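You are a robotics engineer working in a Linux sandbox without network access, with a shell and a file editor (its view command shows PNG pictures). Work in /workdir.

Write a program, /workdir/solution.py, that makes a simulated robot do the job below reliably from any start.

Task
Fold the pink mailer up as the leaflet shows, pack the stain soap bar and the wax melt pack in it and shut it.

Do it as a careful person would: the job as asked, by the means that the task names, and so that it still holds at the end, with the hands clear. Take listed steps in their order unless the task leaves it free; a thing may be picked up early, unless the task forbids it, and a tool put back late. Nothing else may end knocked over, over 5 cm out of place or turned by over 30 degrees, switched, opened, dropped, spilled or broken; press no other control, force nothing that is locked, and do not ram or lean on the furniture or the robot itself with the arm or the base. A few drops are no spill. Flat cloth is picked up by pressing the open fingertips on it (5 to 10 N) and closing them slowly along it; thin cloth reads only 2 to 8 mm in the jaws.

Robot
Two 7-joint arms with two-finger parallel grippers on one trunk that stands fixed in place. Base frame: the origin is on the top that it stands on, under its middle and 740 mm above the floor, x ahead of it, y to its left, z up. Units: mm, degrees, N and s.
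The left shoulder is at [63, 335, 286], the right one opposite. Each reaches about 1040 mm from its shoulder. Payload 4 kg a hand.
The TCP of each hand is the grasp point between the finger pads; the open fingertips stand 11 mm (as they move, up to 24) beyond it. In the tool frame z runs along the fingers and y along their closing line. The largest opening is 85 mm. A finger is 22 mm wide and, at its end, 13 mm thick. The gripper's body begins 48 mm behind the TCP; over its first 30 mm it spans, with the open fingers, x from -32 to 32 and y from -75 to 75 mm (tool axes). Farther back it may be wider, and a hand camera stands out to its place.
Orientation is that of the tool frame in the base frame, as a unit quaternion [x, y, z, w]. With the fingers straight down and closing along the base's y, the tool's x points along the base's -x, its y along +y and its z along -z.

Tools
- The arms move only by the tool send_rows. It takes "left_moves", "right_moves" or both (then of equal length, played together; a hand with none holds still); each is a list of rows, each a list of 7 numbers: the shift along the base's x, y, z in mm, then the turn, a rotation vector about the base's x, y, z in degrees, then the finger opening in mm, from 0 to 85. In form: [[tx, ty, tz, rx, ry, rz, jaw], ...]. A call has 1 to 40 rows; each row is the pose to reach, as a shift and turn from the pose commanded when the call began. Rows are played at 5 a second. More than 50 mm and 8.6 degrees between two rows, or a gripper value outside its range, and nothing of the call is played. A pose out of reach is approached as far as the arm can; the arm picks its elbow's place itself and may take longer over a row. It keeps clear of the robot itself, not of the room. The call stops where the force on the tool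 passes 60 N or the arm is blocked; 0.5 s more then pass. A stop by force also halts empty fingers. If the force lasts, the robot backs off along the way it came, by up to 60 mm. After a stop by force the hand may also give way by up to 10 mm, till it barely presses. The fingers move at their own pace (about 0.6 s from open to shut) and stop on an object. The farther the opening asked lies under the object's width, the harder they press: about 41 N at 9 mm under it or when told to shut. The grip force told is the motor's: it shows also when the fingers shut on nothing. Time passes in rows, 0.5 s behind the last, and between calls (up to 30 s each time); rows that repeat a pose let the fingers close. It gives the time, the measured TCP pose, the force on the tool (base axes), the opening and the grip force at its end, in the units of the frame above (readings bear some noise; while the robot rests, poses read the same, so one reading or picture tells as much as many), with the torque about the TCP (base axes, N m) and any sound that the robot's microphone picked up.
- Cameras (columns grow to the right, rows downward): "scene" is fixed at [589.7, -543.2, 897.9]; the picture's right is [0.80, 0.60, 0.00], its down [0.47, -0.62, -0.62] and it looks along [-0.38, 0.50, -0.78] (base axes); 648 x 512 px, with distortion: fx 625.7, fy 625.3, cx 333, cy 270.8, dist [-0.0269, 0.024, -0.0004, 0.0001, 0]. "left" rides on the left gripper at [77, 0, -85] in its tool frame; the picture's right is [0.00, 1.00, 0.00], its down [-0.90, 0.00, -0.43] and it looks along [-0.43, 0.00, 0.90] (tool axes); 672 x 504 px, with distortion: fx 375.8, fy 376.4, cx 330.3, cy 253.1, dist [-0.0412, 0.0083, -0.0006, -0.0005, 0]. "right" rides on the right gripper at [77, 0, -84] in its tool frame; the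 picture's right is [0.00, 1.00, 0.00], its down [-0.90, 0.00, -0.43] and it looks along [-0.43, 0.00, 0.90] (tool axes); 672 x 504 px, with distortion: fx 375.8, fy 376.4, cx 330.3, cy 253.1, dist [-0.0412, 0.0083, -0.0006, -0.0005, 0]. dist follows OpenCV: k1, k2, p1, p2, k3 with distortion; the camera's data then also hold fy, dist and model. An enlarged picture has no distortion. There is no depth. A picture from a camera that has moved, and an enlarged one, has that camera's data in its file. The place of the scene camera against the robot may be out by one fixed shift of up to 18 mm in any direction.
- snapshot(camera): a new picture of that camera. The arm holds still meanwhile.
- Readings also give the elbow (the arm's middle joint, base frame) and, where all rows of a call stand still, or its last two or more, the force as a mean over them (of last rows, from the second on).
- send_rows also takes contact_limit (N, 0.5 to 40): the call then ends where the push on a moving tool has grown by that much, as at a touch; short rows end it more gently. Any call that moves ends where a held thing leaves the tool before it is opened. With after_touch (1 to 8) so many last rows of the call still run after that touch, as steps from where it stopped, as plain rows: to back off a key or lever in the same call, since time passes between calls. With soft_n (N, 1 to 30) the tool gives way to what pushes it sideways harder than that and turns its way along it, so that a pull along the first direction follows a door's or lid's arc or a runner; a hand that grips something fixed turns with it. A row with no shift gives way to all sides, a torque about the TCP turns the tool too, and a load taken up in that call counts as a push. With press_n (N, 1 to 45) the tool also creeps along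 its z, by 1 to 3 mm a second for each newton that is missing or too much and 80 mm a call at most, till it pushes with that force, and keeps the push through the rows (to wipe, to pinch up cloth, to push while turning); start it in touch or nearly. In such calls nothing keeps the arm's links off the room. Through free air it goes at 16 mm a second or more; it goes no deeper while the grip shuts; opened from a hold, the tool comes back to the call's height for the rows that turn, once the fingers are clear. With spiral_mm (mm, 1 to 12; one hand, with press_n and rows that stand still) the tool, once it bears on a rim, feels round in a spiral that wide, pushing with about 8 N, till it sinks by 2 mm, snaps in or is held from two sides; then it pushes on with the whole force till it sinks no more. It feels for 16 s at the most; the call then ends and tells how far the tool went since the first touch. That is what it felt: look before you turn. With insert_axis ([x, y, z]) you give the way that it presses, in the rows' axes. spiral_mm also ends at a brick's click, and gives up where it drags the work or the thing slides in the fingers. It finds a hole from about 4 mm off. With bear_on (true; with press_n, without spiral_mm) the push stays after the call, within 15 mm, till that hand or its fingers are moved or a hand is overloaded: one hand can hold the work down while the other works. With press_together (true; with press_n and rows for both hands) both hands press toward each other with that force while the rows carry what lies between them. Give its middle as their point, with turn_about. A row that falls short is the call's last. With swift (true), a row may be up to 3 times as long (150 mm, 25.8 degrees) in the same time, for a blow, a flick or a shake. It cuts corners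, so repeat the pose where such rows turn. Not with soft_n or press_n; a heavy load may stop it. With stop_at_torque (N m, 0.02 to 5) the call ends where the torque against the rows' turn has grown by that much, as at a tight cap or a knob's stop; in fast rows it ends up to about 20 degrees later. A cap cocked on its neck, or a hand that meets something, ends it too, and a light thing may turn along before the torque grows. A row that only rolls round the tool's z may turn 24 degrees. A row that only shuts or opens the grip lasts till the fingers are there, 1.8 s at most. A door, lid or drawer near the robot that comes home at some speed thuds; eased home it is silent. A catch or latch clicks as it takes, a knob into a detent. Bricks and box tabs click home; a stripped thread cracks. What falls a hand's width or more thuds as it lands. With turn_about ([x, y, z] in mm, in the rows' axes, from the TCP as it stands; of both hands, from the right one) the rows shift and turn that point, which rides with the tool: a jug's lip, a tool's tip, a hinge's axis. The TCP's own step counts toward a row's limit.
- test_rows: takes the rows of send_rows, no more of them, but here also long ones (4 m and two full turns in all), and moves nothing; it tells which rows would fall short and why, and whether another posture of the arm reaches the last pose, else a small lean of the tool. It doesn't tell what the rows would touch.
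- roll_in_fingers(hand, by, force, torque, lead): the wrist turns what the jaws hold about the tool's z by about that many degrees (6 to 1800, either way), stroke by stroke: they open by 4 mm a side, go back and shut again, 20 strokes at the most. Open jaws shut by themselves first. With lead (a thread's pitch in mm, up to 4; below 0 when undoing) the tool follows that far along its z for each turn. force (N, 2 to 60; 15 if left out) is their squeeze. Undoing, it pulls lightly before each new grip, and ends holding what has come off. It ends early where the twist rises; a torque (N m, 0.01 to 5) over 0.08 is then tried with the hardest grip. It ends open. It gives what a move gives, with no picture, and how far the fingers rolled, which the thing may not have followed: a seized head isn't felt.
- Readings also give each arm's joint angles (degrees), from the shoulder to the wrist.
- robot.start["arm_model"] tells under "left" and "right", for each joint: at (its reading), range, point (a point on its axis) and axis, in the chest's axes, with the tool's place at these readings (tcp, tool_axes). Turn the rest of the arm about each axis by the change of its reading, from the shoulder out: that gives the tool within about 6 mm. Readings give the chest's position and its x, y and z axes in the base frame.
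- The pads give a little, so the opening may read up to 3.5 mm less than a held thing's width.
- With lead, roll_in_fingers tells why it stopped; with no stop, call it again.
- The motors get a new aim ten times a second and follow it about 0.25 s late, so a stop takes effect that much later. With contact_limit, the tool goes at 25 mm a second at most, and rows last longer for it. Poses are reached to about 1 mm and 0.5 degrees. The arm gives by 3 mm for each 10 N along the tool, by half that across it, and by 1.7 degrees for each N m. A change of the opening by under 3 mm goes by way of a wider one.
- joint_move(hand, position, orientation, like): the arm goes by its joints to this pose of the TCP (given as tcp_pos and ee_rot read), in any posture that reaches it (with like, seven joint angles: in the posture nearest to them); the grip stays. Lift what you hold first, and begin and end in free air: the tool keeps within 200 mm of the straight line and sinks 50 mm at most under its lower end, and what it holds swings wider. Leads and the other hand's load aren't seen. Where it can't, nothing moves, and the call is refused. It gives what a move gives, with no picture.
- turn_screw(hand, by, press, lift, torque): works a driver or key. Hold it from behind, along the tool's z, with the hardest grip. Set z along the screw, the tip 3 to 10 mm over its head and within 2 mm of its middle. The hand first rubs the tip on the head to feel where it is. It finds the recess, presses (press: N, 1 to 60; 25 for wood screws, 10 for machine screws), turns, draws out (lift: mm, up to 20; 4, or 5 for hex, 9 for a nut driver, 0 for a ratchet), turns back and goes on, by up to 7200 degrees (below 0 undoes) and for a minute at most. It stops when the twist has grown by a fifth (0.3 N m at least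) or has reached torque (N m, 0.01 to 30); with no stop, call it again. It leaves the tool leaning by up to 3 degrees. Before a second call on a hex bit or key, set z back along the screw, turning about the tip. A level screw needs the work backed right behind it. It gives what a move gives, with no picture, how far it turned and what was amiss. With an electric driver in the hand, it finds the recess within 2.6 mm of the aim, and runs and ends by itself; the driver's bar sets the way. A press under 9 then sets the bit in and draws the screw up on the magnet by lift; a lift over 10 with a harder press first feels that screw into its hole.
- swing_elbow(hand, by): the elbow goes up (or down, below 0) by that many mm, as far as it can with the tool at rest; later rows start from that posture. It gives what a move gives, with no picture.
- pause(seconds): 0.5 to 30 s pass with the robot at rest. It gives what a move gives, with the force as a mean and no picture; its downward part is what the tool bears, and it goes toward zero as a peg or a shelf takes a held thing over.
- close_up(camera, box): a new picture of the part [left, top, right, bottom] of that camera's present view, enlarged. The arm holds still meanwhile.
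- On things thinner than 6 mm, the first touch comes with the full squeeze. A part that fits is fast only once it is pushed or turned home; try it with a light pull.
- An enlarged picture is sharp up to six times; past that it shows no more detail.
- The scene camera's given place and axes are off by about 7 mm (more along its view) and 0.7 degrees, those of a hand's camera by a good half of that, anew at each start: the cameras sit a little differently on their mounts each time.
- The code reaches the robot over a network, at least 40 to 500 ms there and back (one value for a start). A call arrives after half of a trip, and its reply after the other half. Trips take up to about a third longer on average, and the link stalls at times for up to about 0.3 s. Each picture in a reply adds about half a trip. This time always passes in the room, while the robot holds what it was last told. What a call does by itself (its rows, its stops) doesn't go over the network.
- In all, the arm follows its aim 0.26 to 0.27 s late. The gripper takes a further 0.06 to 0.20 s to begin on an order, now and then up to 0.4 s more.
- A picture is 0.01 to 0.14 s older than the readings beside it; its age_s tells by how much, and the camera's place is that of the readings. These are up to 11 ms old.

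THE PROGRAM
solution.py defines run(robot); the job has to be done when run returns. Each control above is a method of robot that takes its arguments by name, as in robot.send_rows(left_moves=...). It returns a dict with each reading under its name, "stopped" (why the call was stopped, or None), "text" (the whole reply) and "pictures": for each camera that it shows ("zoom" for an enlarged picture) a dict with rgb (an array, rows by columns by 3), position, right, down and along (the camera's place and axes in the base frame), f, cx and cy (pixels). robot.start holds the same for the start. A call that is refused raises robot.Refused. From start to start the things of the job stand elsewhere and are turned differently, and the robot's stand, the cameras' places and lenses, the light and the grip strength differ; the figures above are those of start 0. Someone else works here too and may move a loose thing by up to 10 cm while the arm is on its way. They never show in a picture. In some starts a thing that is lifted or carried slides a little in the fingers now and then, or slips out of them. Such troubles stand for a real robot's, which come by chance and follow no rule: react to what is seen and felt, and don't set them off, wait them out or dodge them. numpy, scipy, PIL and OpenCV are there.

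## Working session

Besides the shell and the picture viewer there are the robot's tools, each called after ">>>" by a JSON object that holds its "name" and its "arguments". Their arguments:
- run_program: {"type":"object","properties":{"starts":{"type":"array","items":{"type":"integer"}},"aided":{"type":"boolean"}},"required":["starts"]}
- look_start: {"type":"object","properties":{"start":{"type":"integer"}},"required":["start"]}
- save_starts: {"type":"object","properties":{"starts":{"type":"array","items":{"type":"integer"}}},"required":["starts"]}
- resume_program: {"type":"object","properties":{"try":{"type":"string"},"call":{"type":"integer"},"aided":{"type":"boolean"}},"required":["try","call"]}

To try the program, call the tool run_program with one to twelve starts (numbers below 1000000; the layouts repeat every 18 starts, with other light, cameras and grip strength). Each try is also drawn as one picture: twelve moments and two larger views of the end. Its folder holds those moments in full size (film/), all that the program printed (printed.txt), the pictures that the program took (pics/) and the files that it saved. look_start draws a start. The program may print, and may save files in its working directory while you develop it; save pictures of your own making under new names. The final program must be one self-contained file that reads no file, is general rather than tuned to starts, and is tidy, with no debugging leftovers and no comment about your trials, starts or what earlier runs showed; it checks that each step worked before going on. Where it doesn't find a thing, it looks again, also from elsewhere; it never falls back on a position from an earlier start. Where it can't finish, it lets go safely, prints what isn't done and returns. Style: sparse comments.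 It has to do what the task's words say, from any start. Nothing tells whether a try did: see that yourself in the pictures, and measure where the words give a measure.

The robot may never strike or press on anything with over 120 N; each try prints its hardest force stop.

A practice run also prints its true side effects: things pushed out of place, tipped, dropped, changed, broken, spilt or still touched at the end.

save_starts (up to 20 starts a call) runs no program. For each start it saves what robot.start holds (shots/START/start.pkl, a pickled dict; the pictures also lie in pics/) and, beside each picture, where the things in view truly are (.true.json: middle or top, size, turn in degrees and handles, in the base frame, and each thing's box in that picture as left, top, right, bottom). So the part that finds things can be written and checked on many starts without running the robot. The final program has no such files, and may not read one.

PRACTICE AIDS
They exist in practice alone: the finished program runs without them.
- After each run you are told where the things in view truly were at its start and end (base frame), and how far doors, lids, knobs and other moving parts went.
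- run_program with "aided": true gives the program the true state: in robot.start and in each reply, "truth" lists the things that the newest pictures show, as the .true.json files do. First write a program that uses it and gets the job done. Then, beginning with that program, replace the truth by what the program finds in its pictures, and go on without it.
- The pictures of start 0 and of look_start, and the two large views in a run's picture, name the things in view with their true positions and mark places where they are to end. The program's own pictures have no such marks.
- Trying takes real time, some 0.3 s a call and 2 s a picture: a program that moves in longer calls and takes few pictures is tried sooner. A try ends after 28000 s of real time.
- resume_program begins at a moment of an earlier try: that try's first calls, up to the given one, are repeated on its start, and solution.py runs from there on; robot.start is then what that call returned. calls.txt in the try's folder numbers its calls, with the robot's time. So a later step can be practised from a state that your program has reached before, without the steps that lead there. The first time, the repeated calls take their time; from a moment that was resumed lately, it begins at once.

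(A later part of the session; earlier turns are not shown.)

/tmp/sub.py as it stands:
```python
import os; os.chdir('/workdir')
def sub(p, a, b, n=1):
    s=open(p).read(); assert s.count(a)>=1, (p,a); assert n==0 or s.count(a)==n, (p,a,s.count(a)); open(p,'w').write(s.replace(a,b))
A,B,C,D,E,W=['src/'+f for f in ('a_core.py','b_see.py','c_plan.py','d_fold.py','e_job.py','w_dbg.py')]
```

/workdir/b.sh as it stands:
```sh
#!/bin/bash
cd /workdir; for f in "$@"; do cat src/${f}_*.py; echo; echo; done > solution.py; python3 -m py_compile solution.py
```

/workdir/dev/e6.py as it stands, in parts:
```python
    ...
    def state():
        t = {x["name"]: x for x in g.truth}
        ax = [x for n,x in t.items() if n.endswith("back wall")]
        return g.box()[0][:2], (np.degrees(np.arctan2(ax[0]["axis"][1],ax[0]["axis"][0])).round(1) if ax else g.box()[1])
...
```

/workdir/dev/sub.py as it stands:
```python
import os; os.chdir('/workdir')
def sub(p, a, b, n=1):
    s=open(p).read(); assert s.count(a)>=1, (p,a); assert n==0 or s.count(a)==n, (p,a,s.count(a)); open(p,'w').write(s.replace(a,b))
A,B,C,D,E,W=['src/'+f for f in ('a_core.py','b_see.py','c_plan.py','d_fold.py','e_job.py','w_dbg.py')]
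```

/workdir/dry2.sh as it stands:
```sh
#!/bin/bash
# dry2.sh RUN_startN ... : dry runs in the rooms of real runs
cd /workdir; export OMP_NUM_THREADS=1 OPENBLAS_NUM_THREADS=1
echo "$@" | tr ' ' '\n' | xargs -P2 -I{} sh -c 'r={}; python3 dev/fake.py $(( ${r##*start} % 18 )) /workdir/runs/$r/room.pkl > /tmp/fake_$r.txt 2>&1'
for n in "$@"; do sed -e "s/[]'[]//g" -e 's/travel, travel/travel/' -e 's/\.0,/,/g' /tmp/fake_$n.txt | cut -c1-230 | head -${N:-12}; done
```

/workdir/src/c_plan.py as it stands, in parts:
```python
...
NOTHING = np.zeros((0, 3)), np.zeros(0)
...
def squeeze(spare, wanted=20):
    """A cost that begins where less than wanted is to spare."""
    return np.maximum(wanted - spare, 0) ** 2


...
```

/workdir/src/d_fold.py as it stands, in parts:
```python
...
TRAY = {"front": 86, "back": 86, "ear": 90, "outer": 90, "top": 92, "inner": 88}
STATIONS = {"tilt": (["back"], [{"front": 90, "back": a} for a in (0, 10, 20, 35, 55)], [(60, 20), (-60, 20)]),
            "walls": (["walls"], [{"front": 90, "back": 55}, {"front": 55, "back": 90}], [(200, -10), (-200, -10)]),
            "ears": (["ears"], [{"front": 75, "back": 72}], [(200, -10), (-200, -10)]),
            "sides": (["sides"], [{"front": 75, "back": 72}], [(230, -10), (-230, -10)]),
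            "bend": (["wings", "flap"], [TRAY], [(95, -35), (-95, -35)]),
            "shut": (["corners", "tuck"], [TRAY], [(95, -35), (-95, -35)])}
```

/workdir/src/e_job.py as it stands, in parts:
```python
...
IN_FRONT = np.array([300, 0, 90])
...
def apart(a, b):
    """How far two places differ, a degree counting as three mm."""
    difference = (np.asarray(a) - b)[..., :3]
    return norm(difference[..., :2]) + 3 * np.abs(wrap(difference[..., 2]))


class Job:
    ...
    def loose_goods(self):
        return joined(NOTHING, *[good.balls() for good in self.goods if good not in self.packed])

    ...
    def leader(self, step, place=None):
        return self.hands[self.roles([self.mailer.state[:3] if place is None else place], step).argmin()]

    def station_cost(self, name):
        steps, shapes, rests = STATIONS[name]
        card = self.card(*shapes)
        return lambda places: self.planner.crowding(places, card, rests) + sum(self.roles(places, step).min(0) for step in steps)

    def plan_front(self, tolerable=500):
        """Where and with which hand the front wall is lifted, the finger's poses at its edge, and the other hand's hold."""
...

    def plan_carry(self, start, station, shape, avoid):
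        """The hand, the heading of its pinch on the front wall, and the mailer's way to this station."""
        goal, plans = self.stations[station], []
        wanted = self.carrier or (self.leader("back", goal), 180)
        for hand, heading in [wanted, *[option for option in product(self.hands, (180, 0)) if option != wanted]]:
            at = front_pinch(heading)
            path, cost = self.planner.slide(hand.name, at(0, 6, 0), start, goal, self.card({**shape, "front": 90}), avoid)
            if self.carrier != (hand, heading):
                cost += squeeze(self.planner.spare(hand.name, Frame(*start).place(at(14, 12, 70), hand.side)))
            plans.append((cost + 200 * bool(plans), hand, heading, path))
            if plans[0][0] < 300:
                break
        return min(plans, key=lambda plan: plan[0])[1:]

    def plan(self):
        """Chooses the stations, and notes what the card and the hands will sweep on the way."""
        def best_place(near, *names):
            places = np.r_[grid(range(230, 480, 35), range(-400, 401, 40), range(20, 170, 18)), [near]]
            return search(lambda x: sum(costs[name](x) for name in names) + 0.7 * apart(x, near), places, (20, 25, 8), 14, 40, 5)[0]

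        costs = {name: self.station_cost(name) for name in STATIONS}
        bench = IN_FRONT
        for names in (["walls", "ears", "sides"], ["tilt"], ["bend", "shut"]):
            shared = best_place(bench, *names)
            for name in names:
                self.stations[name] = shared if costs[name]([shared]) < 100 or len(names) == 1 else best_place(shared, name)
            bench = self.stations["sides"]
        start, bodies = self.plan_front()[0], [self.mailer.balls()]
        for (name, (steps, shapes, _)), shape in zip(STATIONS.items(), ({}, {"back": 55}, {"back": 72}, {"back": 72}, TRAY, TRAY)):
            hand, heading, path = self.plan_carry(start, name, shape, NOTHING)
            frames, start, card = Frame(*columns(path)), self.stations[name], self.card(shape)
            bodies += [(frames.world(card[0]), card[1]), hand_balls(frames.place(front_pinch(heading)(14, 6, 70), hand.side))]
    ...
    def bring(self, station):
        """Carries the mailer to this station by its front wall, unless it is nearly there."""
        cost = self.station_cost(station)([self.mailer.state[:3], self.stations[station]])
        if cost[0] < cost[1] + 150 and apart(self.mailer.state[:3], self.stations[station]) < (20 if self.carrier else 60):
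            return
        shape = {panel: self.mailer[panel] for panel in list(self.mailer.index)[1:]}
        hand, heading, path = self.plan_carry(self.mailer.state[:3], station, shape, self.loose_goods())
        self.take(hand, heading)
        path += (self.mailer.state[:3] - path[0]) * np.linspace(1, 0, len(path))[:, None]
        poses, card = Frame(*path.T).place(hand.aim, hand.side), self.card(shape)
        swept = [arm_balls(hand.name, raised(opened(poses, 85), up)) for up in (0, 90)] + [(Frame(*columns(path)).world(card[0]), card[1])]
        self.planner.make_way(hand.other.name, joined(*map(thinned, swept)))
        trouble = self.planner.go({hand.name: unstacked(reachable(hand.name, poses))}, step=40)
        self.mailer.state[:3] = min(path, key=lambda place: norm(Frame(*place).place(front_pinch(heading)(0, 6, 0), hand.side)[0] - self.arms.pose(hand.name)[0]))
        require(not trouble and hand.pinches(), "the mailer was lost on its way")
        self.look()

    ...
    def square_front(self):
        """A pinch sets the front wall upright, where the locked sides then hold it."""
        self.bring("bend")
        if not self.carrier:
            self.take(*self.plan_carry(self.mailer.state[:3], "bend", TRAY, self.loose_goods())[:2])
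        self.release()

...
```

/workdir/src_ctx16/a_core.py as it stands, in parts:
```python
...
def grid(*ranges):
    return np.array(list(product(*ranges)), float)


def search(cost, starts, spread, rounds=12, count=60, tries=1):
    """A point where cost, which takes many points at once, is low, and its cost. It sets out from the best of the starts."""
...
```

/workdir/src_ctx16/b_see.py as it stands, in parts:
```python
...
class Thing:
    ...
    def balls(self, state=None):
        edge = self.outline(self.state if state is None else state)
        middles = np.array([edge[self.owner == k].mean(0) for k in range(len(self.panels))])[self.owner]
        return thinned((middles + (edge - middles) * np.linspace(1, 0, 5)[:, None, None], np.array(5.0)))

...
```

View /tmp/strip.png

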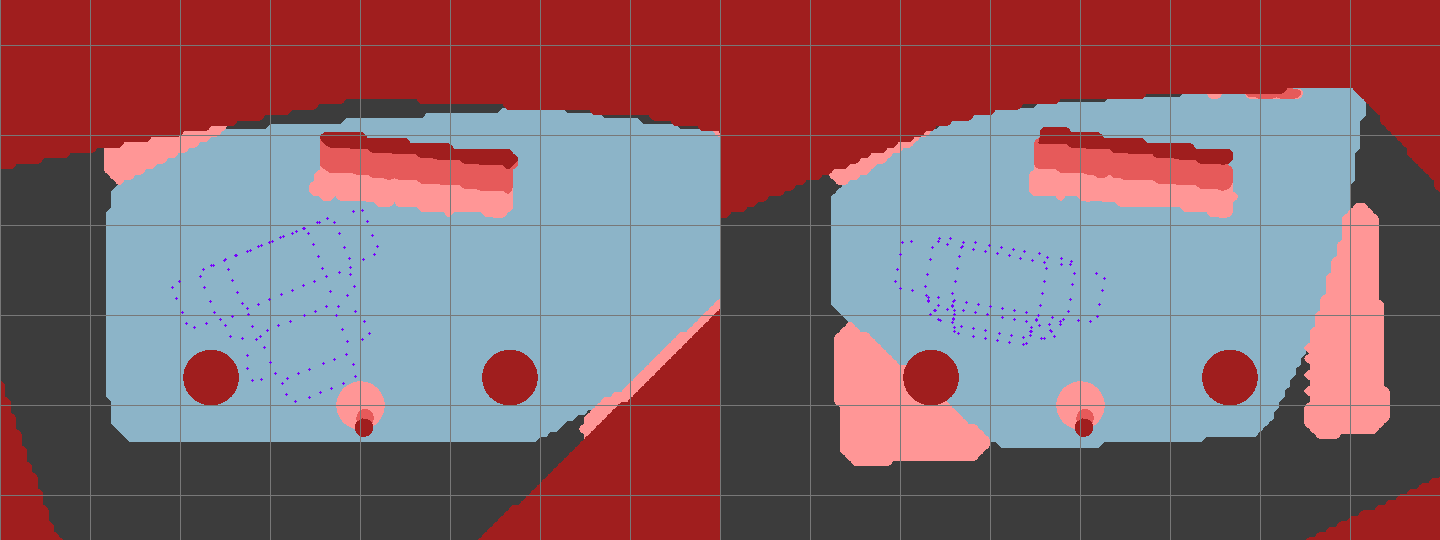

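```bash
cd /workdir && cat /tmp/d2.txt; grep -n "carry" dev/fake.py; python3 - <<'E'
exec(open('/workdir/dev/sub.py').read())
sub(E,'''    def plan_carry(self, start, station, shape, avoid):
        """The hand, the heading of its pinch on the front wall, and the mailer's way to this station."""
        goal, plans = self.stations[station], []
        wanted = self.carrier or (self.leader("back", goal), 180)
''','''    def plan_carry(self, start, goal, shape, avoid):
        """The cost, the hand, the heading of its pinch on the front wall, and the mailer's way from place to place."""
        plans, wanted = [], self.carrier or (self.leader("back", goal), 180)
''')
sub(E,"        return min(plans, key=lambda plan: plan[0])[1:]\n","        return min(plans, key=lambda plan: plan[0])\n")
sub(E,'''        def best_place(near, *names):
            places = np.r_[grid(range(230, 480, 35), range(-400, 401, 40), range(20, 170, 18)), [near]]
            return search(lambda x: sum(costs[name](x) for name in names) + 0.7 * apart(x, near), places, (20, 25, 8), 14, 40, 5)[0]

        costs = {name: self.station_cost(name) for name in STATIONS}
        bench = IN_FRONT
        for names in (["walls", "ears", "sides"], ["tilt"], ["bend", "shut"]):
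            shared = best_place(bench, *names)
            for name in names:
                self.stations[name] = shared if costs[name]([shared]) < 100 or len(names) == 1 else best_place(shared, name)
            bench = self.stations["sides"]
        start, bodies = self.plan_front()[0], [self.mailer.balls()]
        for (name, (steps, shapes, _)), shape in zip(STATIONS.items(), ({}, {"back": 55}, {"back": 72}, {"back": 72}, TRAY, TRAY)):
            hand, heading, path = self.plan_carry(start, name, shape, NOTHING)
''','''        def best_place(near, *names, shunned=()):
            def cost(places):
                return sum(costs[name](places) for name in names) + 0.7 * apart(places, near) + sum(squeeze(apart(places, p), 120) for p in shunned)

            return search(cost, np.r_[grid(range(230, 480, 35), range(-400, 401, 40), range(20, 170, 18)), [near]], (20, 25, 8), 14, 40, 5)[0]

        costs = {name: self.station_cost(name) for name in STATIONS}
        start, bench, tilts, bodies = self.plan_front()[0], IN_FRONT, {}, [self.mailer.balls()]
        for names in (["walls", "ears", "sides"], ["bend", "shut"]):
            shared = best_place(bench, *names)
            for name in names:
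                self.stations[name] = shared if costs[name]([shared]) < 100 else best_place(shared, name)
            bench = self.stations["sides"]
        while len(tilts) < 3 and min(tilts.values(), default=np.inf) > 2000:
            place = best_place(bench, "tilt", shunned=tilts)
            tilts[tuple(place)] = costs["tilt"]([place])[0] + self.plan_carry(start, place, {}, NOTHING)[0]
        self.stations["tilt"] = np.array(min(tilts, key=tilts.get))
        for (name, (steps, shapes, _)), shape in zip(STATIONS.items(), ({}, {"back": 55}, {"back": 72}, {"back": 72}, TRAY, TRAY)):
            _, hand, heading, path = self.plan_carry(start, self.stations[name], shape, NOTHING)
''')
sub(E,"        hand, heading, path = self.plan_carry(self.mailer.state[:3], station, shape, self.loose_goods())","        _, hand, heading, path = self.plan_carry(self.mailer.state[:3], self.stations[station], shape, self.loose_goods())")
sub(E,'''self.plan_carry(self.mailer.state[:3], "bend", TRAY, self.loose_goods())[:2])''','''self.plan_carry(self.mailer.state[:3], self.stations["bend"], TRAY, self.loose_goods())[1:3])''')
E
ps aux | grep fake.py | head
```

```text
66:_pc = Job.plan_carry
71:    if min(SL) > 250: print('  carry', a[1], r[0].name, r[1], SL)
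73:Planner.slide, Job.plan_carry = slide, pc
agent    11534  0.0  0.0   3660  2412 ?        S    02:39   0:00 xargs -P2 -I{} sh -c r={}; python3 dev/fake.py $(( ${r##*start} % 18 )) /workdir/runs/$r/room.pkl > /tmp/fake_$r.txt 2>&1
agent    11557  0.0  0.1   5260  4192 ?        S    02:42   0:00 sh -c r=089_start61; python3 dev/fake.py $(( ${r##*start} % 18 )) /workdir/runs/$r/room.pkl > /tmp/fake_$r.txt 2>&1
agent    11559  0.0  0.1   5260  4200 ?        S    02:42   0:00 sh -c r=089_start42; python3 dev/fake.py $(( ${r##*start} % 18 )) /workdir/runs/$r/room.pkl > /tmp/fake_$r.txt 2>&1
agent    11606  0.0  0.0   4320  2700 ?        S    02:44   0:00 grep fake.py
```

```bash
cd /workdir && sed -i "s/print('  carry', a\[1\], r\[0\].name, r\[1\], SL)/print('  carry', np.round(a[1]), r[1].name, r[2], SL)/" dev/fake.py && sleep 100; cat /tmp/d2.txt; ./b.sh a b c d e w; N=12 timeout 420 ./dry2.sh 089_start53 089_start36
```

```text
==== layout 17
PLAN cpu 2 96 {walls: (246, 62, 87, 1), ears: (276, -308, 107, 4), sides: (287, 71, 87, 0), tilt: (312, 174, 109, 120), bend: (279, 53, 91, 16), shut: (279, 53, 91, 43)}
  park green  229. -372.  328.  472. -572.  143.
  park purple 190. 110. 269. 151. 464.  67.
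DONE 368 649 cpu 164
  joint moves 29 swings 6
==== layout 1
  carry tilt right 0 613, 1316, 471, 471
PLAN cpu 2 115 {walls: (282, 168, 83, 0), ears: (276, -300, 106, 2), sides: (296, 170, 83, 0), tilt: (323, 153, 105, 107), bend: (260, -9, 104, 1), shut: (287, 5, 90, 0)}
  park green  221. -490.  350.  125. -472.  294.
  park purple  13. 215. 231. 128. 502.  15.
  carry tilt right 0 613, 1308, 471, 471
DONE 363 622 cpu 155
  joint moves 28 swings 5
==== layout 7
PLAN cpu 4 97 {walls: (318, -229, 92, 0), ears: (305, -256, 92, 20), sides: (307, -256, 100, 2), tilt: (324, -222, 56, 1), bend: (277, -207, 100, 37), shut: (280, -207, 99, 148)}
  park green  143. -221.  202.  537. -326.  -11.
  80 l d 628..730 q7 76 room 57 overbend_front, travel
DONE 342 615 cpu 159
  joint moves 18 swings 3
==== layout 6
PLAN cpu 3 116 {walls: (357, -350, 135, 1), ears: (304, -388, 120, 2), sides: (344, -307, 135, 0), tilt: (300, -369, 17, 99), bend: (259, -259, 85, 1), shut: (319, -361, 67, 2)}
  park green  497. -502.  204.  547. -637.  136.
  park purple  120. -110.  310.  89. 106.   3.
  316 gap -4 shut, tuck_flap
DONE 348 612 cpu 169
  joint moves 20 swings 4
==== layout 17
  carry 258. 235. 164. left 180 14447, 13751, 13764, 15073
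PLAN cpu 2 127 {walls: (297, 187, 81, 0), ears: (274, 218, 75, 73), sides: (286, 196, 81, 72), bend: (235, -18, 96, 1), shut: (287, -1, 90, 0), tilt: (308, 342, 163, 54)}
  park purple 190. 111. 269.   8. 472. 109.
DONE 370 640 cpu 200
  joint moves 27 swings 7
==== layout 0
PLAN cpu 2 65 {walls: (300, 0, 90, 0), ears: (300, 0, 90, 0), sides: (300, 0, 90, 0), bend: (284, 17, 91, 12), shut: (284, 17, 91, 7), tilt: (374, 109, 99, 6)}
  park green  90. 198. 188.  301. -500.  186.
DONE 289 512 cpu 99
  joint moves 14 swings 3
```

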